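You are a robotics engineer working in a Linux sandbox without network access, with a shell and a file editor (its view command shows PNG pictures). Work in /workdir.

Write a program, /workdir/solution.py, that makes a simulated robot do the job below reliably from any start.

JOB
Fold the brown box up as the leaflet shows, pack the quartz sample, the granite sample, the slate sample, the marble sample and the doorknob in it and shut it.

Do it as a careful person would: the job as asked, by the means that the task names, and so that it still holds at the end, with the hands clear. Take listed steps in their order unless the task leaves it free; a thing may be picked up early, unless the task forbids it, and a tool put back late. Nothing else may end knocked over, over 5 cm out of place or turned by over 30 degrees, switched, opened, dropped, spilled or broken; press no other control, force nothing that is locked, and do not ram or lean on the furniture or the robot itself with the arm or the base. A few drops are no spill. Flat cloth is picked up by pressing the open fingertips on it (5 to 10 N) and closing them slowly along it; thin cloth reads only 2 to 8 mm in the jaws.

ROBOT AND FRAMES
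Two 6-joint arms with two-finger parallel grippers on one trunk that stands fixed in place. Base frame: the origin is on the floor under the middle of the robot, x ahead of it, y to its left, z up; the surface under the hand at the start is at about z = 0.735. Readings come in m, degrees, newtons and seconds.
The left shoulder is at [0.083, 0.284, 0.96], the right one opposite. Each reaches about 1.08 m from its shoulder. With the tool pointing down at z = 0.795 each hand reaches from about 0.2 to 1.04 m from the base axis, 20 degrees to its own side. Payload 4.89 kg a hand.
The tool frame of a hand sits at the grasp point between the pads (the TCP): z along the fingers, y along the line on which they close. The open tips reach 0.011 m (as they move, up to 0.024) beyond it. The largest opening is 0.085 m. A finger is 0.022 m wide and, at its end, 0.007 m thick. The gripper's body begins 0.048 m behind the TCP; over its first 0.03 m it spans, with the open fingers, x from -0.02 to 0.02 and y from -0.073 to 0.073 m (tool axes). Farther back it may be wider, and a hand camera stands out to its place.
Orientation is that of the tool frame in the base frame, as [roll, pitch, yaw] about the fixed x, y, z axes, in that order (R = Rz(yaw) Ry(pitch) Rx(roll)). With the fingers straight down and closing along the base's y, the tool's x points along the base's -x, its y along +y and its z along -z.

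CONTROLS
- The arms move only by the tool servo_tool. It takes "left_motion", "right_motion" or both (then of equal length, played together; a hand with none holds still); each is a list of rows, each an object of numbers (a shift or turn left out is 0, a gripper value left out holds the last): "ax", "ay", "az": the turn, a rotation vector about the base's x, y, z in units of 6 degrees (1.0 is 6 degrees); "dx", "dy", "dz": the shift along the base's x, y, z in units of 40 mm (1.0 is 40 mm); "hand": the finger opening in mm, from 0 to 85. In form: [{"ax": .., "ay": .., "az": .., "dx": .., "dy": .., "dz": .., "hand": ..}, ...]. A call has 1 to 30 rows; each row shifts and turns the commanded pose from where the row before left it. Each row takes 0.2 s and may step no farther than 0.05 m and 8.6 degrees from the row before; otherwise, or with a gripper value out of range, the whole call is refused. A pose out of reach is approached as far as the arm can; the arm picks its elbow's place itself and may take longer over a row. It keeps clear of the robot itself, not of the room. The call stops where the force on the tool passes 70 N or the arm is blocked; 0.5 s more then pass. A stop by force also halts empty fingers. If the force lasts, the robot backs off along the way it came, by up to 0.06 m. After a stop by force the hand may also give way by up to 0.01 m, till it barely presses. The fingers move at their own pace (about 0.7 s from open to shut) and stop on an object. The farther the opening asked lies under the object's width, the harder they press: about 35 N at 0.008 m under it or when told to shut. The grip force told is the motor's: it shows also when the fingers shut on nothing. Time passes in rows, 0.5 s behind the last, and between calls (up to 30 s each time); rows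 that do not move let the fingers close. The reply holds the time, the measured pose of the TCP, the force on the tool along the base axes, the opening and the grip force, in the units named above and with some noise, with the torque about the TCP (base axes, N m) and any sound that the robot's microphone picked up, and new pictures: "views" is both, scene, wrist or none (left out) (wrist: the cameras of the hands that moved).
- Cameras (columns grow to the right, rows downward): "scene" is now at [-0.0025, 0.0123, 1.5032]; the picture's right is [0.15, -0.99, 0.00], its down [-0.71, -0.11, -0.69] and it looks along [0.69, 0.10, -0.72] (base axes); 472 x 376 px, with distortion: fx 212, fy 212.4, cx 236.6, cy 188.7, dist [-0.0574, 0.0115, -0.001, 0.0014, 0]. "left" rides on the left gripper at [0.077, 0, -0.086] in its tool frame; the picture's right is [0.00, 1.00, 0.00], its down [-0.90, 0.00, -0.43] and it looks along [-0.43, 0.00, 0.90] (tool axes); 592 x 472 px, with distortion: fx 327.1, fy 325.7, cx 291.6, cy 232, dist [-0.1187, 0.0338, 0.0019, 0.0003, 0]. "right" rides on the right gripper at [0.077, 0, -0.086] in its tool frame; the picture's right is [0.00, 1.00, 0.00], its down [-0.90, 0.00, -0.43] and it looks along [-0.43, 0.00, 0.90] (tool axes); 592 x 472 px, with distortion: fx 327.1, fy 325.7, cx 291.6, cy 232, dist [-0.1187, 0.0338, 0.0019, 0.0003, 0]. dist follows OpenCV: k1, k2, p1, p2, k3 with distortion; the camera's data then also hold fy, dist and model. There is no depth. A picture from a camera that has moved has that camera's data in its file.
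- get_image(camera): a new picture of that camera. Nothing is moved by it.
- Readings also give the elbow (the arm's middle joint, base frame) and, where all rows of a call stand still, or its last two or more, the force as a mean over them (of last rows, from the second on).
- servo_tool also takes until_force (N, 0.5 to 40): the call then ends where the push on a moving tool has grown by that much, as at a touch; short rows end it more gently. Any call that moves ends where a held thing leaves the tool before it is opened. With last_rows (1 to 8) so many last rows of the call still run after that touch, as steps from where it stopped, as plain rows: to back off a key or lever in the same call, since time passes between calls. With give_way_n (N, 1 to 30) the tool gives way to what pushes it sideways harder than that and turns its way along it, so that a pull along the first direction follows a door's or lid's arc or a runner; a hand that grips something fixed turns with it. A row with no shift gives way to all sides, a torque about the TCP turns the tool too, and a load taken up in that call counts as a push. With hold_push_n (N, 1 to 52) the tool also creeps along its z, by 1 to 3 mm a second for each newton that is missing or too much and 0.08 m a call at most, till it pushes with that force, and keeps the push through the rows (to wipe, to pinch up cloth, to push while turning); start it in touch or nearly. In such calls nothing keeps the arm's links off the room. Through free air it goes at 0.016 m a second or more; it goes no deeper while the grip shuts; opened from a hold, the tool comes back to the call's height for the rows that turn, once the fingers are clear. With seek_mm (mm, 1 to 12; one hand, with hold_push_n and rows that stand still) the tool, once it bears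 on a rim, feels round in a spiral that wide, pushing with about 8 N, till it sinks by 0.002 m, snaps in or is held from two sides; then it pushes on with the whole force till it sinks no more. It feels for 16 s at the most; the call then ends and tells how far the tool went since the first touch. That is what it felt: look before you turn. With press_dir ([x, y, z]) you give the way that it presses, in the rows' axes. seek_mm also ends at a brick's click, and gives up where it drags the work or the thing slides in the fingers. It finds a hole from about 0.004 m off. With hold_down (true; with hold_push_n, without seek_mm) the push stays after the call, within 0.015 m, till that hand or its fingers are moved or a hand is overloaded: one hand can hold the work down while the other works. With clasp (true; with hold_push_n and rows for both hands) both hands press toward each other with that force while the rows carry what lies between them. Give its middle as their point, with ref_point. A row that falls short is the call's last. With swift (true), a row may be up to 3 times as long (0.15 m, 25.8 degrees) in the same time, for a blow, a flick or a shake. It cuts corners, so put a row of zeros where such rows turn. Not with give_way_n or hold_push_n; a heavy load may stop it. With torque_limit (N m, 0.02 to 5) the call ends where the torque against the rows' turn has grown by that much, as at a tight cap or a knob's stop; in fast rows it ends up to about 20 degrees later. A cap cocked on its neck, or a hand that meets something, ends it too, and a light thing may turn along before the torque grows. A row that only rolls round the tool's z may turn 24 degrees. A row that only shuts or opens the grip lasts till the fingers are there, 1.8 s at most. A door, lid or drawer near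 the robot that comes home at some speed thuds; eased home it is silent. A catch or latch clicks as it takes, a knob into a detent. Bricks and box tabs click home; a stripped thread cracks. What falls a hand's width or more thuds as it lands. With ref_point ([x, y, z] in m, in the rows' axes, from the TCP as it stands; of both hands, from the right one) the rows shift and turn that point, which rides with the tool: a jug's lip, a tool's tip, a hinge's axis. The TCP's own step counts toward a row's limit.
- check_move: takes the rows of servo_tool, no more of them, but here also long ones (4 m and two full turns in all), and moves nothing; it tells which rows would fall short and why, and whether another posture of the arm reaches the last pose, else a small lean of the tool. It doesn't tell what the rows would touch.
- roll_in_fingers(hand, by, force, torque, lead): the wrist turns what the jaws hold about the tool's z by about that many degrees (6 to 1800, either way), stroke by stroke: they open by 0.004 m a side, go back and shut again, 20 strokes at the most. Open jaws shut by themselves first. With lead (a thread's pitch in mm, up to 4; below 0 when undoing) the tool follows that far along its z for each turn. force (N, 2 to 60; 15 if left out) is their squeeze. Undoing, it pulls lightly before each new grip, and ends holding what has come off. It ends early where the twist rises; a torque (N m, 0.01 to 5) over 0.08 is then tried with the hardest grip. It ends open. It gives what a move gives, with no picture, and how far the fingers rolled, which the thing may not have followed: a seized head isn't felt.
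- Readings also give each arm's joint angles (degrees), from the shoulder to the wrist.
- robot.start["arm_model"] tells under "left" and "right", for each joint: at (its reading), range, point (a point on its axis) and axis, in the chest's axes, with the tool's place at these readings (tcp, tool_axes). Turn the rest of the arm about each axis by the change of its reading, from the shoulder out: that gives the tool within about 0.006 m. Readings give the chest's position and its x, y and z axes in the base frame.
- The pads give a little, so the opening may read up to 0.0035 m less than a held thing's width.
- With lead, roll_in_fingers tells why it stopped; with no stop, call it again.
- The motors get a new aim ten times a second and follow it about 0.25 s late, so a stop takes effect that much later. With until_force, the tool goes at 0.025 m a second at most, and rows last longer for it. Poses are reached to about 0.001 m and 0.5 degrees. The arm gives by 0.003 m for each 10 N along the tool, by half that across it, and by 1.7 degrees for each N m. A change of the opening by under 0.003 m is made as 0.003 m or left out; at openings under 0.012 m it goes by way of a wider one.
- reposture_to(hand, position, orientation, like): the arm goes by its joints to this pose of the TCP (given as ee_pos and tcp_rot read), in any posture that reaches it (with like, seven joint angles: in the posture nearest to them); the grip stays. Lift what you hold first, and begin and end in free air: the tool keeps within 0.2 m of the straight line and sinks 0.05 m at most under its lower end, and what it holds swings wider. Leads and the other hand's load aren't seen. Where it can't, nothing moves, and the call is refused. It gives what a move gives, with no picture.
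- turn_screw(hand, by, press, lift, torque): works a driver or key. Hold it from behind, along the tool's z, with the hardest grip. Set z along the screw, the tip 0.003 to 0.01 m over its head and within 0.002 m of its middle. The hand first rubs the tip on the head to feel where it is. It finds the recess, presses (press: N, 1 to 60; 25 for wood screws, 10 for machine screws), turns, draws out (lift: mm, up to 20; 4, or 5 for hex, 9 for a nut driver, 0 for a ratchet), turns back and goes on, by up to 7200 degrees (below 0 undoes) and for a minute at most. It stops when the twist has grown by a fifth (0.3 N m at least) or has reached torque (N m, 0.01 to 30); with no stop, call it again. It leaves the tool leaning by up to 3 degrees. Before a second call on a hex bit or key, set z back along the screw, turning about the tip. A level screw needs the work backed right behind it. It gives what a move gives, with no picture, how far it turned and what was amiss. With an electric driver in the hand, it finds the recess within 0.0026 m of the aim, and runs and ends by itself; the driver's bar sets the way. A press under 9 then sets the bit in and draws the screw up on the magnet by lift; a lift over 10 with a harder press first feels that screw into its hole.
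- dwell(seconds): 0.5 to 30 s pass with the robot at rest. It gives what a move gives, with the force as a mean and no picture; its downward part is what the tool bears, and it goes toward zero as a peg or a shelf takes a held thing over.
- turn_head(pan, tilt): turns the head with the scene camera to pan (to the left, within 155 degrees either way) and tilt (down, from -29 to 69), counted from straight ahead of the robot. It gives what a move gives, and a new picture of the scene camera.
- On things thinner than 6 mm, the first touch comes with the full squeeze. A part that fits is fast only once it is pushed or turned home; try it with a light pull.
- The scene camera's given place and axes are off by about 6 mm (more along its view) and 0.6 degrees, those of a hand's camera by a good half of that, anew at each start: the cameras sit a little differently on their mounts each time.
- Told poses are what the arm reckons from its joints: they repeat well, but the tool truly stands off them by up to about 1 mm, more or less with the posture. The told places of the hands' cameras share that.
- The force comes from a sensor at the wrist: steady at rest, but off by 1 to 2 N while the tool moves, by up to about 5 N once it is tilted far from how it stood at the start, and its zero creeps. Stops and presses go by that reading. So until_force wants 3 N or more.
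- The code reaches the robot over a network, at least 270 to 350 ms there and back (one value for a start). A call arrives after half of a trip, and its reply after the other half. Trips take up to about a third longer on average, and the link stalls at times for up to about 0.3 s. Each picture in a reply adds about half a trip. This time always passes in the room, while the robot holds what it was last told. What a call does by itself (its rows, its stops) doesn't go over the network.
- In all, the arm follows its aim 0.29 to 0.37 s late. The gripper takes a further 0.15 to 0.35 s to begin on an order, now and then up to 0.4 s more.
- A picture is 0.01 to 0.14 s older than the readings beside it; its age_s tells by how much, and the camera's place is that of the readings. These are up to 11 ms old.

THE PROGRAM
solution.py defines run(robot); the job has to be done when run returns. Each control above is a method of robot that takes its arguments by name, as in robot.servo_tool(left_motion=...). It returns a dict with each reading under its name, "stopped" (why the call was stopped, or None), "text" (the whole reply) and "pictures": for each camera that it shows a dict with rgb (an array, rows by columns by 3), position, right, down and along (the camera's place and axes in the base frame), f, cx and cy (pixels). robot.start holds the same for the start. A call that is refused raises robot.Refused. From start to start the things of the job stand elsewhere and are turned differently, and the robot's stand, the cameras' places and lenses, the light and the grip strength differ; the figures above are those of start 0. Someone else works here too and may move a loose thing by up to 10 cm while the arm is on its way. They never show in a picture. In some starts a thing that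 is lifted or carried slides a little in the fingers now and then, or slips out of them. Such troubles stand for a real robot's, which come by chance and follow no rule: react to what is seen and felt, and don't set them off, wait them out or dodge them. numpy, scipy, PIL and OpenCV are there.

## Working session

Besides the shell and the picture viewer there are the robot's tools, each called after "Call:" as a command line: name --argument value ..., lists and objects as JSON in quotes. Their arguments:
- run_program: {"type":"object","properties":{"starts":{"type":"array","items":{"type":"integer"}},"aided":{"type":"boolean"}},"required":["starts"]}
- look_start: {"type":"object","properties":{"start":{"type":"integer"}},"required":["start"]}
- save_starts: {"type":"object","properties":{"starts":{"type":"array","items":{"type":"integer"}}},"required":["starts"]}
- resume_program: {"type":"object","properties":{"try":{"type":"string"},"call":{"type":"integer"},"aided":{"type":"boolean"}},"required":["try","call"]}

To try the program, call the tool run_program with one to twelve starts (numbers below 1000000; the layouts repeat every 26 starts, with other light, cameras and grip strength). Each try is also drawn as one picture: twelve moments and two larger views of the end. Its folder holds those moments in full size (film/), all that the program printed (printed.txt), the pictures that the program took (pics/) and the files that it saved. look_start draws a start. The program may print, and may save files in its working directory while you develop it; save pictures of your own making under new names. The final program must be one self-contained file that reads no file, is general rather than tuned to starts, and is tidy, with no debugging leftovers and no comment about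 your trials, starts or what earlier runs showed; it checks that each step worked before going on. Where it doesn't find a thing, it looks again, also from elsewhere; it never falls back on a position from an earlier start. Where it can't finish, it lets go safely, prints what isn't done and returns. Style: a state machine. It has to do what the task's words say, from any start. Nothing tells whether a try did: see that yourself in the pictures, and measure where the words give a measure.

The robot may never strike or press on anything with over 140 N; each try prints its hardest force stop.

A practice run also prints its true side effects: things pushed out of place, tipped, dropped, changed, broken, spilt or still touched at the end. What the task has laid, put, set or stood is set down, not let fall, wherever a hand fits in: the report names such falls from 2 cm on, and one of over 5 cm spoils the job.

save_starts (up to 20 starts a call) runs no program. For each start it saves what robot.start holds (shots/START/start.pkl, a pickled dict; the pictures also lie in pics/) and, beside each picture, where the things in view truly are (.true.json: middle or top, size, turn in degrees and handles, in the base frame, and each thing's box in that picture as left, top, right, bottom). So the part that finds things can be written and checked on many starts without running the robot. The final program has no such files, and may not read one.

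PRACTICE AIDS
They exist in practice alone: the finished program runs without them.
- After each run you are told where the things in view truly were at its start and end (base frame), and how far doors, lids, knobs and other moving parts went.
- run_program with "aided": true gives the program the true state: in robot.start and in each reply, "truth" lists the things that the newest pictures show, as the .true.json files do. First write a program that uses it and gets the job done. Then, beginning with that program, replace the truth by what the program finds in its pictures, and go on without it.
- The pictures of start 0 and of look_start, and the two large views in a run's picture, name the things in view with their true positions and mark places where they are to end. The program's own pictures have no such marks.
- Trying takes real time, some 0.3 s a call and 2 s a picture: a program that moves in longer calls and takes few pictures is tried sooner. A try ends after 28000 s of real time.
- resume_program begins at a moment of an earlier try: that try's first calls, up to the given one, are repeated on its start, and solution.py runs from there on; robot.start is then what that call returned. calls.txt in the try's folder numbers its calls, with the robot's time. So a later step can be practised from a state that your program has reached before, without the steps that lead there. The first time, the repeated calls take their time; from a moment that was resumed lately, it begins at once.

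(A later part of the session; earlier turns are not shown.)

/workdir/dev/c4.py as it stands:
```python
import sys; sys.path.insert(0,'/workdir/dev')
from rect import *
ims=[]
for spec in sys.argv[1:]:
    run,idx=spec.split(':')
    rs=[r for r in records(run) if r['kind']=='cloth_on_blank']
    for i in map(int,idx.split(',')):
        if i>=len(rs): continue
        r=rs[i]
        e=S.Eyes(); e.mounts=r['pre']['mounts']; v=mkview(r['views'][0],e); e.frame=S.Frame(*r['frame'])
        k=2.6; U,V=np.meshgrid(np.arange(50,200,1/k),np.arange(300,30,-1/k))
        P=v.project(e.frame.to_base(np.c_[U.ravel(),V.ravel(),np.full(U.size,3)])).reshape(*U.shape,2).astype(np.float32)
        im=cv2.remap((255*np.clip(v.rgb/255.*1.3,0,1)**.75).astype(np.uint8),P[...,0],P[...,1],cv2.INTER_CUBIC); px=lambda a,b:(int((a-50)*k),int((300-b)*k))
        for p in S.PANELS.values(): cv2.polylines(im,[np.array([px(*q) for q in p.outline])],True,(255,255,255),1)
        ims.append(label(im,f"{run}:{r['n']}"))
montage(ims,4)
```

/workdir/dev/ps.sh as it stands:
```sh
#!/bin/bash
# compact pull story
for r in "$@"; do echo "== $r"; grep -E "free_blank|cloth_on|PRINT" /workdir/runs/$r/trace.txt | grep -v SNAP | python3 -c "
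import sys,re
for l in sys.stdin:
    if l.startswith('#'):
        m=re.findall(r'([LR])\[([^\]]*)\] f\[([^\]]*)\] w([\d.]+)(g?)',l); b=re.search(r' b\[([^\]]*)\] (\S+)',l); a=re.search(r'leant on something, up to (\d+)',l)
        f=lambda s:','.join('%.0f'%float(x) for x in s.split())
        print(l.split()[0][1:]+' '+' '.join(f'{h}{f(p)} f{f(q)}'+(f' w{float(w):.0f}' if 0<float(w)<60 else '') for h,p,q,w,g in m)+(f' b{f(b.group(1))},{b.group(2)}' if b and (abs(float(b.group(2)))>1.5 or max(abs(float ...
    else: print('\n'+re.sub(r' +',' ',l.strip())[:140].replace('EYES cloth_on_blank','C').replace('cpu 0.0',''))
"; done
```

```bash
cd /workdir; dev/ps.sh 052_start154 052_start180 052_start102 052_start128 052_start166 052_start204 | cut -c1-1300; python3 dev/c4.py 052_start154:1,2 052_start180:1,2 052_start102:1,2 052_start128:1,2
```

```text
== 052_start154

C ['1 d48 [ 67.2 228.4] [103.2 271. ]'] [] 
5 L103,270,60 f-0,1,-0; 6 R10,190,10 f-2,-3,3; 7 R10,192,8 f-6,-17,44; 8 L104,270,35 f-0,1,0; 9 L103,271,10 f-0,1,2; 10 L103,271,9 f-1,1,7; 11 L105,269,9 f-3,-4,8 w4; 12 L98,263,23 f1,1,-0 w2; 13 L91,256,37 f1,1,-2 w2; 14 L86,250,47 f1,1,-5 w2; 16 L85,249,63 f0,2,-13 w2; 17 L85,249,70 f0,1,-19 w2; 18 L86,248,78 f-1,-0,-22 w2; 19 L85,247,93 f-2,-1,-22 w2; 20 L85,247,101 f-3,-1,-24 w2 b-1,6,0.9; 21 L85,246,110 f-2,-1,-25 w2 b-1,7,1.3; 22 L84,246,119 f-3,-2,-26 w2 b0,7,1.5; 24 L92,247,115 f-5,-2,-23 w2 b0,7,1.5; 25 L99,248,111 f-7,-2,-23 w2 b-0,7,0.9; 26 L106,249,107 f-9,-3,-22 w2 b-1,7,0.6; 27 L113,250,103 f-11,-4,-21 w2 b-2,6,-0.1; 28 L120,251,98 f-13,-4,-22 w2; 30 L147,275,28 f-17,-10,-5 w2 b-4,5,-2.0; 31 L146,275,33 f0,1,0 b-5,5,-2.0; 32 L146,277,110 f0,1,-0 b-4,5,-1.8; 33 R-70,68,88 f-2,-2,2 b-10,-0,-1.4; 34 L18,62,249 f0,0,-0 b-10,-0,-1.3; 
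C ['1 d42 [ 73.1 231.4] [109.1 277. ]'] [] 
36 L10,204,7 f0,1,0 R11,-106,8 f-1,-0,2; 37 L-14,206,4 f4,0,10 R-14,-105,7 f2,-1,9 b-27,3,0.5; 38 L4,204,74 f1,0,-0 b-7,3,0.4; 39 R4,-106,74 f-2,-1,1 b-8,3,0.3; 40 L18,60,250 f-0,0,-0 b-8,3,0.3; 
C ['1 d46 [ 68.4 231.2] [104.4 273. ]'] [] 

PRINT END t91 n41 {}
== 052_start180

C ['1 d48 [ 67.2 228.4] [103.2 271. ]'] [] 
7 L103,271,59 f1,-0,-0; 8 R10,190,10 f-1,-1,2; 9 R11,192,8 f-4,-16,43; 10 L103,271,34 f-0,0,-0; 11 L103,272,9 f0,-1,2; 12 L103,272,9 f-1,-1,7; 13 L105,270,9 f-1,-3,8 w5; 14 L95,277,22 f-0,-2,-1 w2; 15 L86,281,34 f0,-4,-5 w2; 16 L78,285,45 f2,-7,-8 w2; 18 L78,290,49 f1,-10,-11 w2 b4,7,2.2; 19 L77,295,54 f1,-12,-15 w2 b6,8,3.3; 20 L77,300,59 f1,-13,-17 w2 b7,8,3.4; 21 L77,304,64 f0,-14,-19 w2 b9,10,4.1; 22 L77,309,71 f-1,-16,-20 w2 b11,11,5.0; 24 L84,309,69 f-4,-14,-19 w2 b11,11,5.0; 25 L92,308,68 f-6,-14,-18 w2 b11,10,5.0; 26 L100,305,64 f-8,-13,-18 w2 b11,10,4.5; 27 L107,303,62 f-10,-13,-18 w2 b12,9,4.1; 28 L115,302,60 f-12,-13,-18 w2 b11,9,3.4; 29 L123,301,57 f-15,-14,-17 w2 b11,9,2.9; 31 L148,276,18 f-11,-2,-0 w2 b9,8,2.0; 32 L146,276,23 f0,0,-1 b8,7,1.9; 33 L146,276,109 f0,-0,-1 b8,7,1.9; 34 R-70,68,87 f-1,-1,2 b4,1,2.1; 35 L18,60,248 f1,0,-1 b4,2,2.1; 
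C ['1 d32 [ 74.8 244.1] [110.8 271. ]', '-1 d-2 [118.5 130.8] [154.5 137. ]'] [] 
39 L10,205,8 f-0,-0,0 R10,-105,8 f0,-1,2; 40 L-14,206,4 f3,-1,10 R-14,-105,6 f4,-2,9 b-25,2,0.2; 41 L4,206,74 f-0,-0,-0; 42 R3,-105,74 f-0,-1,1; 43 L18,60,249 f0,0,-1 b0,1,-3.1; 
C ['1 d34 [ 71.7 243.1] [107.7 281. ]'] [] 

PRINT END t88 n45 {}
== 052_start102

C ['1 d48 [ 67.2 228.4] [103.2 271. ]'] [] 
7 L103,271,61 f1,-1,0; 8 R9,190,9 f1,1,3; 9 R10,193,7 f-3,-14,45; 10 L103,271,34 f1,0,0 b1,6,0.3; 11 L103,271,9 f0,0,3 b1,6,0.3; 12 L103,272,9 f0,-1,7 b1,6,0.2; 13 L105,271,9 f-1,-2,8 w6 b1,7,0.2; 14 L106,263,23 f-2,-0,-4 w4 b1,7,0.2; 15 L109,255,38 f-2,-2,-5 w4 b1,7,0.1; 16 L110,247,49 f-5,-2,-10 w4 b0,7,0.1; 18 L114,247,55 f-7,-1,-13 w4 b0,7,-0.2; 19 L117,247,60 f-10,-2,-17 w3 b-1,7,-0.9; 20 L121,247,65 f-12,-3,-20 w3 b-2,7,-2.0; 21 L131,249,87 f1,-0,0 b-4,6,-2.2; 22 L130,249,86 f1,-0,0 b-4,6,-2.2; 23 L139,249,101 f1,-0,-0 b-4,6,-2.2; 24 L146,248,115 f1,-0,0 b-4,6,-2.1; 26 L157,251,101 f0,-0,1 b-4,6,-2.1; 27 L168,254,86 f1,-1,1 b-4,6,-2.1; 28 L178,257,72 f1,-0,0 b-4,6,-2.2; 29 L187,259,60 f0,-0,1 b-4,6,-2.4; 31 L151,276,20 f2,-0,1 b-5,6,-2.6; 32 L149,276,25 f1,0,1 b-5,6,-2.6; 33 L149,276,110 f1,-0,-0 b-5,6,-2.6; 34 R-70,68,88 f1,0,2 b-8,1,-2.3; 35 L17,60,250 f0,1,1 b-8,1,-2.3; 
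C ['1 d44 [ 69.2 232.2] [105.2 273. ]'] [] 
38 L9,205,8 f1,-0,0 R9,-105,8 f0,-1,2; 39 L-14,206,4 f4,0,10 R-14,-104,6 f4,-0,10 b-24,4,0.5; 40 L4,204,74 f1,0,-0; 41 R4,-105,75 f0,0,2; 42 L18,60,250 f0,0,0; 
C ['1 d46 [ 68. 231.1] [104. 277.]'] [] 

PRINT END t84 n44 {}
== 052_start128

C ['1 d46 [ 68.4 228.6] [104.4 271. ]'] [] 
5 L104,271,60 f2,-0,-0; 6 R10,190,9 f-1,1,1; 7 R11,192,8 f-2,-8,41 b-2,6,0.0; 8 L104,272,35 f2,-0,0 b-2,8,0.0; 9 L105,271,9 f2,0,2 b-2,8,0.1; 10 L105,271,9 f2,-1,8 b-2,8,0.1; 11 L106,270,9 f0,-0,5 w38 b1,8,0.5; 12 L93,267,22 f2,1,0 w37 b1,9,0.3; 13 L81,264,35 f2,0,-0 w37 b1,9,0.3; 14 L68,261,47 f2,0,0 w37 b1,9,0.3; 15 L57,258,57 f2,0,-0 w37 b1,9,0.3; 17 L54,260,74 f2,1,-0 w37 b1,9,0.3; 18 L50,261,92 f2,1,0 w37 b1,9,0.3; 19 L47,262,110 f2,-0,0 w37 b1,9,0.3; 20 L44,264,128 f0,1,-0 w37 b1,9,0.3; 21 L42,264,132 f2,1,-0 w37 b1,9,0.3; 23 L60,263,127 f1,1,0 w37 b1,9,0.3; 24 L78,261,122 f2,0,-0 w37 b1,9,0.3; 25 L95,260,118 f2,0,-0 w37 b1,9,0.3; 26 L112,260,114 f2,1,0 w37 b1,9,0.3; 27 L118,259,112 f2,1,0 w37 b1,9,0.3; 29 L132,259,101 f1,0,0 w37 b1,9,0.3; 30 L145,259,89 f1,0,0 w37 b1,9,0.3; 31 L160,259,77 f1,0,0 w37 b1,9,0.3; 32 L174,258,66 f2,1,0 w37 b1,9,0.4; 33 L178,259,62 f2,1,1 w37 b1,9,0.4; 35 L151,276,23 f2,-0,1 w37 b1,9,0.4; 36 L149,276,26 f2,0,0 b1,9,0.4; 37 L149,277,111 f2,1,-0 b1,8,0.4; 38 R-69,72,116 f-1,2,0 b1,8,0.5; 39 L18,61,251 f0,0,-0 b1,8,0.6; 
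C ['1 d46 [ 69.2 230.4] [105.2 271. ]', '-1 d-2 [117.5 131.8] [153.5 141. ]'] [] 
42 L11,204,7 f1,0,0 R10,-105,8 f-1,1,3; 43 L-14,205,4 f5,2,9 R-14,-105,6 f3,-2,9 b-26,6,0.1; 44 L5,204,74 f1,0,-1 b-6,6,0.3; 45 R4,-105,74 f-0,1,0 b-7,6,0.0; 46 L18,60,249 f-0,-0,0 b-7,6,0.0; 
C ['1 d46 [ 68.6 229.4] [104.6 275. ]'] [] 

PRINT END t88 n47 {}
== 052_start166

C ['1 d30 [ 85.2 195. ] [121.2 201. ]', '-1 d30 [97.2 94.4] [133.2 87. ]'] [[1.066, 0.355, 0.768]] 
5 L10,205,8 f-0,-0,-0 R10,-104,8 f0,1,-0; 6 L-25,175,4 f4,3,11 R-25,-136,6 f3,3,8 b-29,-32,0.7; 7 L4,201,74 f0,0,-0; 8 R5,-110,73 f1,1,-1; 9 L18,60,250 f-0,0,0; 
C ['1 d26 [ 89.2 194. ] [125.2 217. ]', '-1 d26 [101.1 92.4] [137.1 89. ]'] [] 
11 L145,89,60 f-0,-0,0; 12 R97,12,10 f1,2,-1; 13 R101,14,22 f1,2,-2 LEAN79; 
PRINT Trouble while trying to free_blank: the right hand does not bear on anything
14 L143,88,110 f-0,-0,-0; 15 R101,14,109 f0,1,-3; 16 L16,59,250 f0,-0,-0; 
C ['1 d26 [ 89.2 194.6] [125.2 217. ]', '-1 d28 [99.2 93.8] [135.2 89. ]'] [[1.041, 0.351, 0.765]] 
18 L10,206,7 f0,-0,0 R10,-105,7 f-0,0,2; 19 L-13,206,4 f4,1,9 R-13,-106,6 f6,0,10 b-19,-5,0.9; 20 L4,206,74 f0,-0,-1; 21 R4,-105,72 f1,1,-1; 22 L18,60,250 f-0,0,-0; 
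C ['1 d20 [ 95.2 194. ] [131.2 215. ]', '-1 d26 [101.3 96.3] [137.3 85. ]'] [] 

PRINT END t54 n23 {}
== 052_start204

C ['1 d44 [ 71.2 197. ] [107.2 213. ]', '-1 d36 [91.1 97.5] [127.1 91. ]'] [[1.016, 0.354, 0.768]] 
7 L135,91,60 f-1,0,-0; 8 R96,12,9 f0,1,-0; 9 R100,16,9 f0,1,-1 LEAN99; 
PRINT Trouble while trying to free_blank: the right hand does not bear on anything
10 L133,92,110 f-0,0,-1 LEAN14; 11 R100,15,107 f1,1,-2 LEAN12; 12 L18,60,250 f-0,0,-0; 
C ['1 d44 [ 71.2 198. ] [107.2 215. ]', '-1 d36 [91.3 96.3] [127.3 91. ]'] [[1.017, 0.355, 0.767]] 
15 L9,205,7 f-1,-0,-0 R10,-105,8 f-0,0,1; 16 L-14,205,4 f3,-0,11 R-13,-105,6 f5,1,9 b-27,-4,0.4; 17 L4,205,74 f-0,0,-1 b-8,-4,0.3; 18 R4,-105,72 f0,1,-1 b-7,-4,0.2; 19 L18,60,250 f-1,-0,-0 b-7,-4,0.2; 
C ['1 d46 [ 69.3 195.6] [105.3 211. ]', '-1 d35 [92.7 96. ] [128.7 91. ]'] [] 

PRINT END t37 n21 {}
```

View /workdir/dev/t.png

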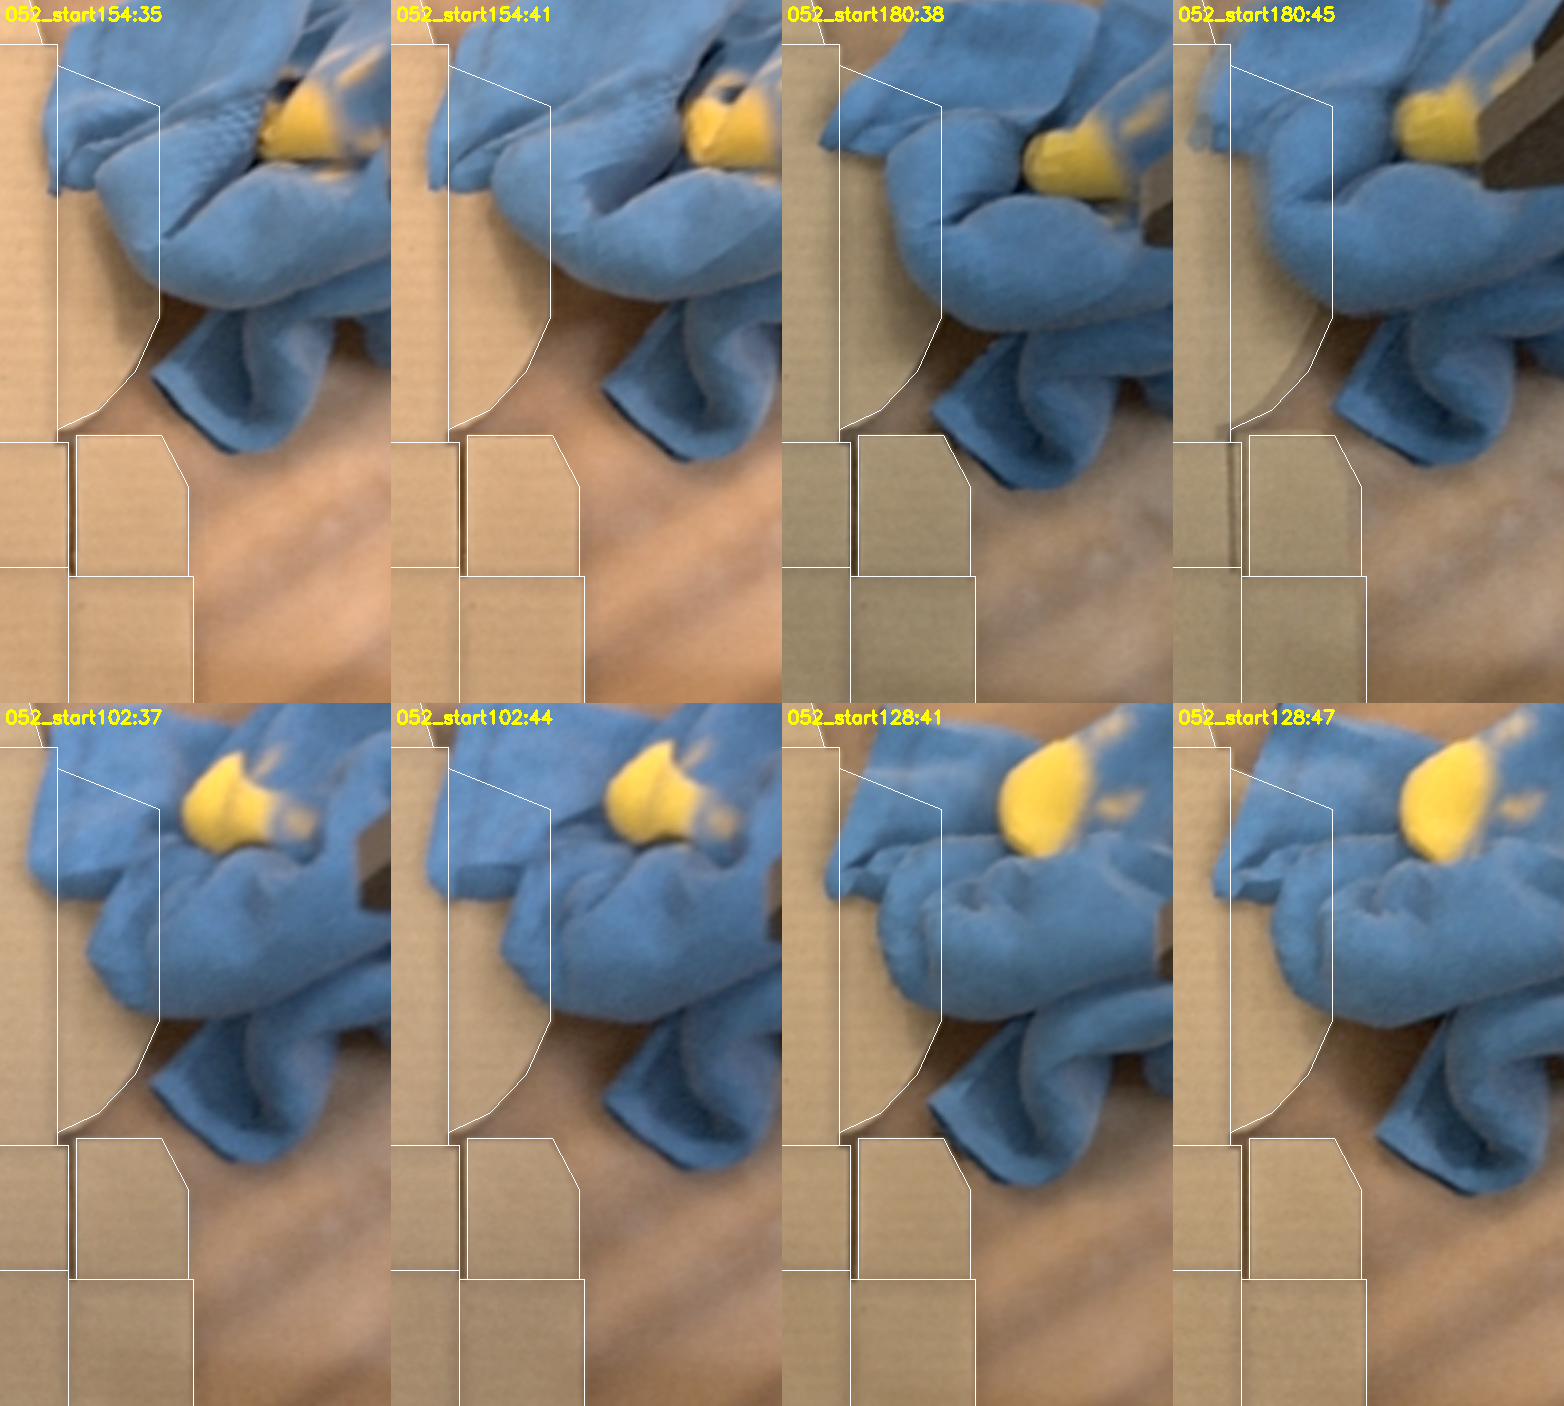

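```bash
cd /workdir; sed -n '/^KEY\|^def free_blank/,$p' dev/x1.py | head -60; dev/ps.sh 045_start50 | cut -c1-1800; dev/ps.sh 047_start50 047_start76 | grep -v "^$" | cut -c1-1000 | head -12
```

```text
def free_blank(self):
    D.state='free_blank'; hands=self.hands
    (pu,pv,w),hold,way=PLAN[round(hands.robot.start['left_ee_pos'][1],4)]
    tr('PLAN',pu,pv,w,hold,way)
    def snap(p=None,h='left'):
        v=self.view(h,p); rec('pic',[v],frame=tuple(hands.frame)); tr('TEE', tee())
    look=Pose(vec(110,170,150),leaning(yaw=-90),85)
    snap(look)
    yaw=hands.frame.yaw
    h=Pose(vec(*hold,9),leaning(back=32,yaw=42-yaw))
    p=Pose(vec(pu,pv,90),leaning(back=15,yaw=-yaw-10),w)
    with self.attempt():
        hands.go('left',p)
        hands.go('right',at_height(h,95),h); hands.hold_down('right',52); self.holder='right'
        hands.go('left', at_height(p, 3), touch=5)
        hands.hold_down('left',8)
        hands.call('servo_tool',left_motion=[{'hand':float(x)} for x in list(range(w-6,12,-6))+[0,0,0,0]],hold_push_n=8,press_dir=[0,0,-1])
        hands.told_opening['left']=0; hands.bear('left')
        p=shifted(hands.pose('left'),z=3); peak=0; low=0
        for k in range(1,17):
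            ok=hands.go('left',shifted(p,u=9*k*cos(way),v=9*k*sin(way),z=min(k*1.5,8)),step=3,rest=2,carrying=True)
            f=np.linalg.norm(hands.force('left')[:2]); peak=max(peak,f); tr('   R',hands.pose('right').tip.round(1),hands.force('right').round(1))
            if k%3==0: snap()
            low+=f<3.5 and (peak>6 or k>5)
            if not ok or f>50 or low>=2: break
        hands.go('left',shifted(p,u=max(9*k*cos(way),45),v=3*k*sin(way),z=15),step=10,rest=2)
        hands.grip('left',50)
        hands.rise('left',110)
    snap(look)
    for k in range(2):
        with self.attempt():
            self.let_go(); v=self.view('left',OVER_BLANK)
            if self.eyes.find_blank(v): hands.frame=self.eyes.frame
            self.drag_box(-105, Frame(*hands.frame.to_base(-35 * X)[:2], hands.frame.yaw))
        snap(look)
    raise Stop
Job.free_blank=free_blank
== 045_start50

C [126. 234.] [] 
11 L109,169,150 f-1,-1,-0; 15 L93,250,90 f0,-0,0 w56; 16 R-35,0,8 f2,1,1; 17 R-34,0,8 f-2,-11,50; 18 L93,249,8 f-1,-0,2 w56 b2,6,0.2; 19 L92,249,8 f-1,-0,7 w57 b2,6,0.2; 20 L94,248,7 f2,-1,8 w7 b2,7,0.3; 21 L97,257,11 f-1,-2,0 w6 b2,7,0.4; 22 L100,265,13 f-1,-2,0 w6 b2,7,0.4; 23 L103,273,14 f-3,-3,-0 w6 b2,7,0.2; 27 L107,280,16 f-2,-4,0 w6 b2,7,0.1; 28 L111,290,16 f-1,-1,0 w2 b2,7,0.1; 29 L115,298,17 f-1,-1,-0 w2 b2,8,0.2; 33 L118,306,16 f-4,-5,-0 w2 b2,8,0.0; 34 L121,312,15 f-7,-9,-1 w2 b2,8,0.1; 35 L124,319,14 f-9,-13,-0 w2 b3,8,-0.6; 39 L128,327,15 f-10,-13,-0 w2 b4,9,-0.8; 40 L132,337,15 f-7,-10,-0 w2 b4,9,-1.1; 41 L136,344,15 f-6,-10,0 w2 b4,9,-1.2; 45 L139,350,14 f-10,-15,-1 w2 b4,9,-1.4; 46 L145,365,17 f-1,-0,0 w2 b4,9,-1.3; 47 L145,288,24 f-1,0,0 w2 b4,9,-1.4; 48 L144,288,27 f-1,0,0 w50 b4,9,-1.4; 49 L144,289,108 f-1,-0,1 w50 b4,9,-1.4; 50 L110,171,150 f-0,-1,0 b4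,9,-1.3; 54 R-32,5,66 f1,1,0 b3,7,-1.3; 55 L17,61,250 f-1,-1,0 b3,7,-1.4; 59 L10,207,7 f0,-1,1 R10,-105,7 f0,-0,3; 60 L-30,207,4 f4,0,10 R-31,-105,6 f4,-1,9 b-34,6,0.2; 61 L3,207,74 f0,-1,-1; 62 R3,-105,75 f1,1,1; 63 L111,170,151 f-1,-0,-1; 66 L18,61,250 f-1,-0,0; 69 L10,205,7 f-0,-1,0 R9,-105,7 f0,-0,2; 70 L-30,206,4 f4,-2,10 R-31,-105,6 f5,0,9 b-34,6,-0.2; 71 L3,205,75 f0,-2,0 b1,6,-0.1; 72 R2,-105,75 f0,0,1; 73 L110,170,150 f-1,-0,0; 
PRINT END t140 n75 {}
== 047_start50
C ['1 d48 [ 67.2 228.4] [103.2 271. ]'] [] 
11 L102,271,129 f0,-1,0; 12 R-25,-7,9 f2,1,1; 13 R-25,-7,8 f-2,-10,44; 14 L103,272,60 f0,-0,0; 15 L103,271,9 f-1,-0,3; 16 L103,271,7 f-2,-2,8 b0,6,0.2; 17 L105,270,8 f-1,-3,8 w7 b1,6,0.2; 18 L101,284,12 f-1,-3,0 w2 b1,6,0.1; 19 L98,294,15 f-2,-7,-0 w3 b1,6,0.1; 20 L99,308,15 f-3,-10,-0 w3 b3,14,0.6; 21 L100,319,14 f-6,-20,-0 w3 b3,15,0.9; 22 L101,329,15 f-5,-17,-0 w3 b4,16,1.0; 23 L102,334,14 f-7,-23,-1 w3 b4,16,0.9; 24 L103,339,13 f-10,-29,-1 w4 b4,18,1.2; 25 L105,345,12 f-11,-33,-0 w5 b4,20,1.0; 26 L103,282,20 f-0,-0,0 w2 b4,20,1.0; 27 L102,283,25 f0,-0,1 w60 b5,20,1.1; 28 L101,284,110 f-0,-1,0 b5,20,1.2; 
C ['1 d30 [ 79. 244.2] [115. 271.]', '-1 d2 [114. 131.3] [150. 137.]'] [] 
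34 L10,206,7 f-0,-2,2 R10,-104,7 f0,-0,3 b-0,8,0.3; 35 L-24,205,4 f4,-2,10 R-23,-105,6 f5,-1,9 b-31,8,0.8; 36 L3,204,75 f-0,-0,-0 b-3,8,0.9; 37 R3,-105,75 f1,1,0 b-3,8,0.6; 
C ['1 d30 [ 78.4 243.8] [114.4 279. ]'] [] 
42 L114,279,130 f-1,-1,1 b0,6,0.4; 43 R-25,-8,9 f1,-0,1 b-0,7,0.2; 44 R-24,-8,8 f-1,-11,45 b-0,7,0.3; 45 L114,280,59 f-0,-1,1 b-0,7,0.3; 46 L114,280,11 f-0,-0,3 b-0,7,0.3; 47 L114,279,10 f0,-1,7 b-0,7,0.3; 48 L116,279,8 f-1,-4,8 w5 b-0,8,0.5; 49 L128,283,10 f-4,-3,1 w6 b0,8,0.4; 50 L135,285,10 f-5,-3,1 w6 b0,8,-0.0; 51 L142,288,11 f-5,-3,0 w5 b0,8,0.0; 52 L150,291,12 f-6,-4,1 w6 b0,8,0.1; 53 L159,293,14 f-1,-1,0 w2 b1,8,0.0; 54 L172,297,16 f-4,-3,0 w2 b1,8,-0.2; 55 L177,299,16 f-6,-4,0 w2 b1,8,-0.2; 56 L154,290,20 f1,-1,0 w2 b1,8,-0.3; 57 L152,290,25 f0,-1,0 b1,8,-0.4; 58 L152,290,110 f0,-1,-0 b1,8,-0.4; 
C ['1 d30 [ 77.7 244.2] [113.7 273. ]'] [] 
64 L114,273,130 f0,-1,1 b-1,8,0.3; 65 R-26,-7,10 f0,0,2 b-1,8,0.2; 66 R-26,-7,8 f-1,-11,44 b-1,8,0.2; 67 L113,274,60 f-0,-1,1 b-1,8,0.3; 68 L114,273,9 f-1,-1,2 b-2,8,0.2; 69 L114,274,8 f-1,-2,7 b-2,8,0.2; 70 L115,271,8 f-2,-8,8 w8 b-1,8,0.5; 71 L108,283,12 f2,-6,2 w7 b-1,8,0.4; 72 L100,295,14 f0,-9,0 w8 b-2,10,1.7; 73 L99,297,14 f1,-9,0 w8 b-2,11,2.0; 74 L98,311,14 f-6,-11,0 w8 b-3,12,2.3; 75 L100,322,13 f-7,-21,-0 w8 b-1,13,1.8; 76 L102,329,12 f0,-0,1 w6 b10,50,2.0; 
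PRINT Trouble while trying to free_blank: stopped in row 3 (right hand): the force on the tool passed its limit at 76 N (the readings are fr
77 L102,329,8 f0,-1,2 w6 b9,48,2.1; 78 L101,328,8 f0,-0,1 w16 b8,45,2.0; 79 L100,326,110 f-0,-1,1 w16 b8,45,2.0; 
C ['1 d24 [ 70. 253.7] [106. 295.]', '-1 d3 [114. 130.] [150. 143.]'] [] 
```

```bash
cd /workdir && dev/ps.sh 046_start5 046_start6 046_start17 | grep -v "^$" | sed -E 's/ b-?[0-9]+,-?[0-9]+,-?[0-9.]+//g' | cut -c1-700; sed -n '/^def at_cloth/,/^# ---.*bend card/p' runs/046_start5/solution.py | head -50;  sed -n '/def free_blank/,/def calibrate/p' runs/046_start5/solution.py | head -18
```

```text
== 046_start5
C ['1 d14 [101.2 194. ] [137.2 205. ]', '-1 d6 [121.5 84.2] [157.5 89. ]'] [] 
7 L137,204,130 f2,-1,1; 8 R-40,35,9 f-0,0,2; 9 R-39,36,8 f-8,-8,44; 10 L137,205,100 f2,-1,0; 11 L138,204,7 f2,-0,2; 12 L138,204,6 f1,-2,8; 13 L140,204,6 f4,-2,7 w6; 14 L148,207,7 f1,-2,3 w6; 15 L155,210,8 f2,-1,2 w6; 16 L163,213,9 f3,-1,1 w6; 17 L172,215,10 f3,-1,0 w6; 18 L180,218,12 f4,-2,-0 w6; 19 L188,221,14 f4,-2,-1 w6; 20 L157,216,18 f4,-1,-0 w6; 21 L154,215,23 f5,-1,0; 22 L154,215,108 f4,-1,-1; 
C ['-1 d6 [121.4 84.8] [157.4 89. ]'] [] 
27 L10,205,7 f1,-0,0 R10,-105,7 f-1,1,4; 28 L-22,206,4 f6,-0,9 R-22,-105,6 f4,0,10; 29 L3,205,74 f2,-1,-0; 30 R4,-105,75 f-0,1,1; 
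C ['-1 d6 [121.1 87. ] [157.1 87. ]'] [] 
34 L157,86,130 f2,-1,0; 35 R-39,35,9 f-0,1,1; 36 R-39,35,8 f-8,-8,44; 37 L157,86,101 f2,-1,0; 38 L158,86,4 f2,-0,2; 39 L158,86,4 f0,-1,9; 40 L160,87,3 f-1,-0,8 w7; 41 L167,86,5 f3,-1,1 w7; 42 L176,88,7 f3,-1,-0 w7 LEAN8; 43 L184,88,10 f4,-1,-0 w7 LEAN17; 44 L185,88,10 f4,-1,-0 w7 LEAN17 OOR; 45 L185,88,10 f4,-1,-0 w7 LEAN17 OOR; 46 L185,88,10 f4,-1,-1 w7 LEAN17 OOR; 47 L185,88,10 f4,-1,-0 w7 LEAN17 OOR; 
PRINT Trouble while trying to free_blank: out of reach
48 L185,88,10 f4,-1,-0 w7 LEAN17; 49 L185,88,11 f4,-1,-0 w17 LEAN19; 50 L184,88,116 f4,-2,-1 w17 LEAN18; 
C ['-1 d48 [81.2 56.6] [117.2 65. ]'] [] 
55 L117,64,131 f3,-1,-0; 56 R-40,36,9 f-0,1,1; 57 R-40,36,8 f-8,-8,44; 58 L117,64,101 f2,-0,-0; 59 L117,64,7 f3,-0,1; 60 L118,64,6 f1,-2,8; 61 L120,64,6 f0,-1,8 w5; 62 L128,65,6 f3,-1,2 w5; 63 L136,65,7 f2,-1,1 w5; 64 L144,65,9 f3,-1,-0 w5; 65 L152,66,11 f2,-1,0 w5; 66 L161,66,14 f3,-1,-1 w5 LEAN13; 67 L170,66,24 f3,-2,-0 w5 LEAN43; 68 L180,67,32 f4,-2,-1 w5 LEAN71; 
PRINT Trouble while trying to free_blank: stopped in row 3 (left hand): the arm was blocked (forearm on the other arm); the commanded pose i
69 L184,68,34 f3,-1,-0 w5 LEAN78; 70 L185,68,34 f3,-1,-0 w14 LEAN24; 71 L185,66,108 f4,-1,-1 w14 LEAN23; 
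C ['-1 d12 [117.1 35. ] [153.1 53. ]'] [] 
76 L10,206,8 f1,-1,-0 R10,-105,7 f0,2,2; 77 L-22,206,4 f6,0,11 R-22,-105,6 f5,-1,11; 78 L3,205,75 f2,-0,-0; 79 R3,-105,74 f-0,1,0; 
C [] [] 
C [] [] 
PRINT END t225 n89 {'place_blank': 7, 'free_blank': 5}
== 046_start6
C ['1 d30 [ 85.2 212. ] [121.2 225. ]', '-1 d18 [107.6 110.1] [143.6 111. ]'] [[0.966, 0.304, 0.769]] 
10 L122,224,131 f-1,-2,-0; 11 R-39,36,9 f1,-2,1; 12 R-39,36,8 f-6,-11,44; 13 L121,226,100 f-2,-1,-0; 14 L122,226,10 f-0,-1,2; 15 L122,225,8 f-0,0,7; 16 L125,225,7 f3,-3,8 w4; 17 L131,228,7 f-2,-1,2 w4; 18 L139,231,9 f-2,-2,0 w4; 19 L148,234,10 f-3,-2,1 w4; 20 L155,236,11 f-2,-1,-0 w4; 21 L163,239,12 f-2,-2,-1 w4; 22 L171,242,14 f-2,-1,-1 w4; 23 L143,236,18 f-0,-1,-2 w4; 24 L140,236,23 f-2,-2,-1; 25 L139,238,108 f-2,-1,-0; 
C ['1 d8 [107.5 238. ] [143.5 237. ]', '-1 d18 [107.1 110.8] [143.1 111. ]'] [] 
31 L143,110,130 f-1,-1,-0; 32 R-40,35,8 f1,-1,1; 33 R-40,35,8 f-6,-10,44; 34 L142,110,100 f-1,-1,-0; 35 L143,111,6 f-2,-1,4; 36 L143,111,5 f-2,-0,8; 37 L146,112,6 f-2,2,9 w8; 38 L152,111,7 f-2,-0,2 w8; 39 L161,111,8 f-2,-1,1 w8; 40 L170,111,9 f-2,-1,0 w8; 41 L178,111,11 f-3,-1,-1 w8; 42 L186,111,12 f-2,-1,-0 w8; 43 L194,111,14 f-3,-2,-1 w8; 44 L202,111,15 f-2,-1,-1 w8; 45 L162,119,18 f-1,-2,-0 w8; 46 L159,118,23 f-2,-2,-1; 47 L158,117,109 f-1,-2,-1; 
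C ['1 d12 [103.2 222. ] [139.2 235. ]', '-1 d2 [122. 118.] [158. 105.]'] [] 
53 L10,205,7 f-1,-0,0 R11,-105,7 f1,-0,3; 54 L-22,205,4 f4,0,10 R-23,-105,6 f5,-3,8; 55 L3,205,74 f-2,-0,-1; 56 R4,-105,73 f1,-1,-0; 
C [] [] 
C [] [] 
C [] [] 
PRINT END t166 n76 {'place_blank': 6, 'free_blank': 3}
== 046_start17
C ['1 d36 [ 79.3 216.7] [115.3 247. ]', '-1 d7 [113.6 122.9] [149.6 123. ]'] [] 
7 L115,247,131 f0,-0,1; 8 R-40,35,9 f-0,-1,0; 9 R-40,35,8 f-6,-11,43; 10 L115,247,100 f1,-0,1; 11 L116,247,11 f-1,0,3; 12 L116,247,10 f0,0,6; 13 L118,247,10 f-2,-3,8 w2; 14 L125,250,11 f-2,-2,4 w2; 15 L134,253,11 f0,-0,0 w2; 16 L142,256,11 f-0,-1,1 w2; 17 L150,258,12 f1,-0,1 w2; 18 L158,260,14 f0,1,1 w2; 19 L166,263,14 f1,0,1 w2; 20 L145,257,18 f0,0,1 w2; 21 L142,257,23 f-0,0,0; 22 L141,257,108 f0,-0,0; 
C ['1 d14 [101.3 225.2] [137.3 259. ]', '-1 d6 [114.1 123.4] [150.1 123. ]'] [] 
27 L9,206,6 f1,0,0 R10,-105,8 f-1,-0,-0; 28 L-23,206,4 f3,1,10 R-22,-106,6 f5,-2,10; 29 L2,205,75 f0,0,-0; 30 R4,-105,73 f0,-1,-2; 
C ['1 d10 [105.4 243.7] [141.4 249. ]', '-1 d2 [123.3 114.7] [159.3 125. ]'] [] 
34 L141,249,130 f-0,-0,1; 35 R-40,35,10 f-0,-1,-1; 36 R-40,35,8 f-5,-12,43; 37 L142,250,100 f1,0,1; 38 L142,249,5 f-0,0,4; 39 L142,249,5 f0,-1,8; 40 L145,248,5 f0,-1,8 w7; 41 L151,252,7 f-2,-2,2 w7; 42 L160,255,7 f-0,-0,2 w6; 43 L168,258,9 f-0,0,1 w6; 44 L176,260,10 f0,1,0 w6; 45 L184,263,12 f-0,0,0 w6; 46 L193,265,14 f0,0,0 w6; 47 L161,260,18 f-0,-0,1 w6; 48 L158,260,24 f0,0,-0; 49 L157,261,109 f-0,0,1; 
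C ['-1 d2 [121.2 118.4] [157.2 125. ]'] [] 
54 L157,125,130 f-0,0,1; 55 R-40,36,9 f-1,-1,0; 56 R-40,36,8 f-5,-12,44; 57 L158,126,101 f0,-0,0; 58 L158,125,5 f-0,1,3; 59 L158,126,5 f-1,1,7; 60 L160,127,5 f0,1,8 w7; 61 L167,126,7 f-0,-0,3 w7; 62 L175,126,8 f-1,-0,3 w7; 63 L183,126,9 f-0,0,1 w7; 64 L192,126,11 f-1,0,1 w7; 65 L200,126,13 f0,-0,1 w7; 66 L209,126,14 f-0,0,1 w7; 67 L217,126,16 f0,-0,1 w7; 68 L177,134,20 f0,0,0 w7; 69 L174,133,24 f0,0,0; 70 L173,132,109 f-1,0,0; 
C ['1 d4 [111.3 246.7] [147.3 283. ]'] [] 
75 L147,282,130 f-0,1,2; 76 R-40,35,11 f-0,-1,-0; 77 R-40,35,8 f-5,-11,45; 78 L147,282,99 f1,1,1; 79 L148,282,7 f-0,0,2; 80 L147,281,6 f-1,-1,8; 81 L150,282,6 f2,-1,9 w6; 82 L158,284,8 f-1,0,2 w4; 83 L166,288,9 f-0,-0,1 w4; 84 L174,291,11 f-1,-0,1 w4; 85 L182,294,12 f-0,0,1 w4; 86 L190,296,14 f0,1,1 w4; 87 L198,299,15 f-0,0,0 w4; 88 L166,294,20 f-0,0,0 w4; 89 L164,293,24 f-1,0,0; 90 L162,295,110 f0,0,0; 
C [] [] 
C [] [] 
C [] [] 
PRINT END t270 n108 {'place_blank': 8, 'free_blank': 5}
    def free_blank(self):
        """A short drag leaves loose cloth behind. Cloth that lies far in, or has stayed as far in, is caught."""
        hands = self.hands
        caught = [snag for snag in self.snags if snag.depth > self.snag_depths.get(snag.end, 22) - 10]
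        self.snag_depths.update({snag.end: snag.depth for snag in caught[:1] or self.snags})
        with self.attempt():
            if caught:
                hands.go('left', Pose(caught[0].handle + 130 * Z, leaning(back=20, yaw=10), 62))
                self.hold('right', Pose(vec(-40, 35, 9), leaning(back=32, yaw=50)), newtons=45)
                draw_off(hands, caught[0])
            else:
                self.drag_box(-105, Frame(*hands.frame.to_base(-28 * X)[:2], hands.frame.yaw))
        return 'place_blank'

    def calibrate(self):
```

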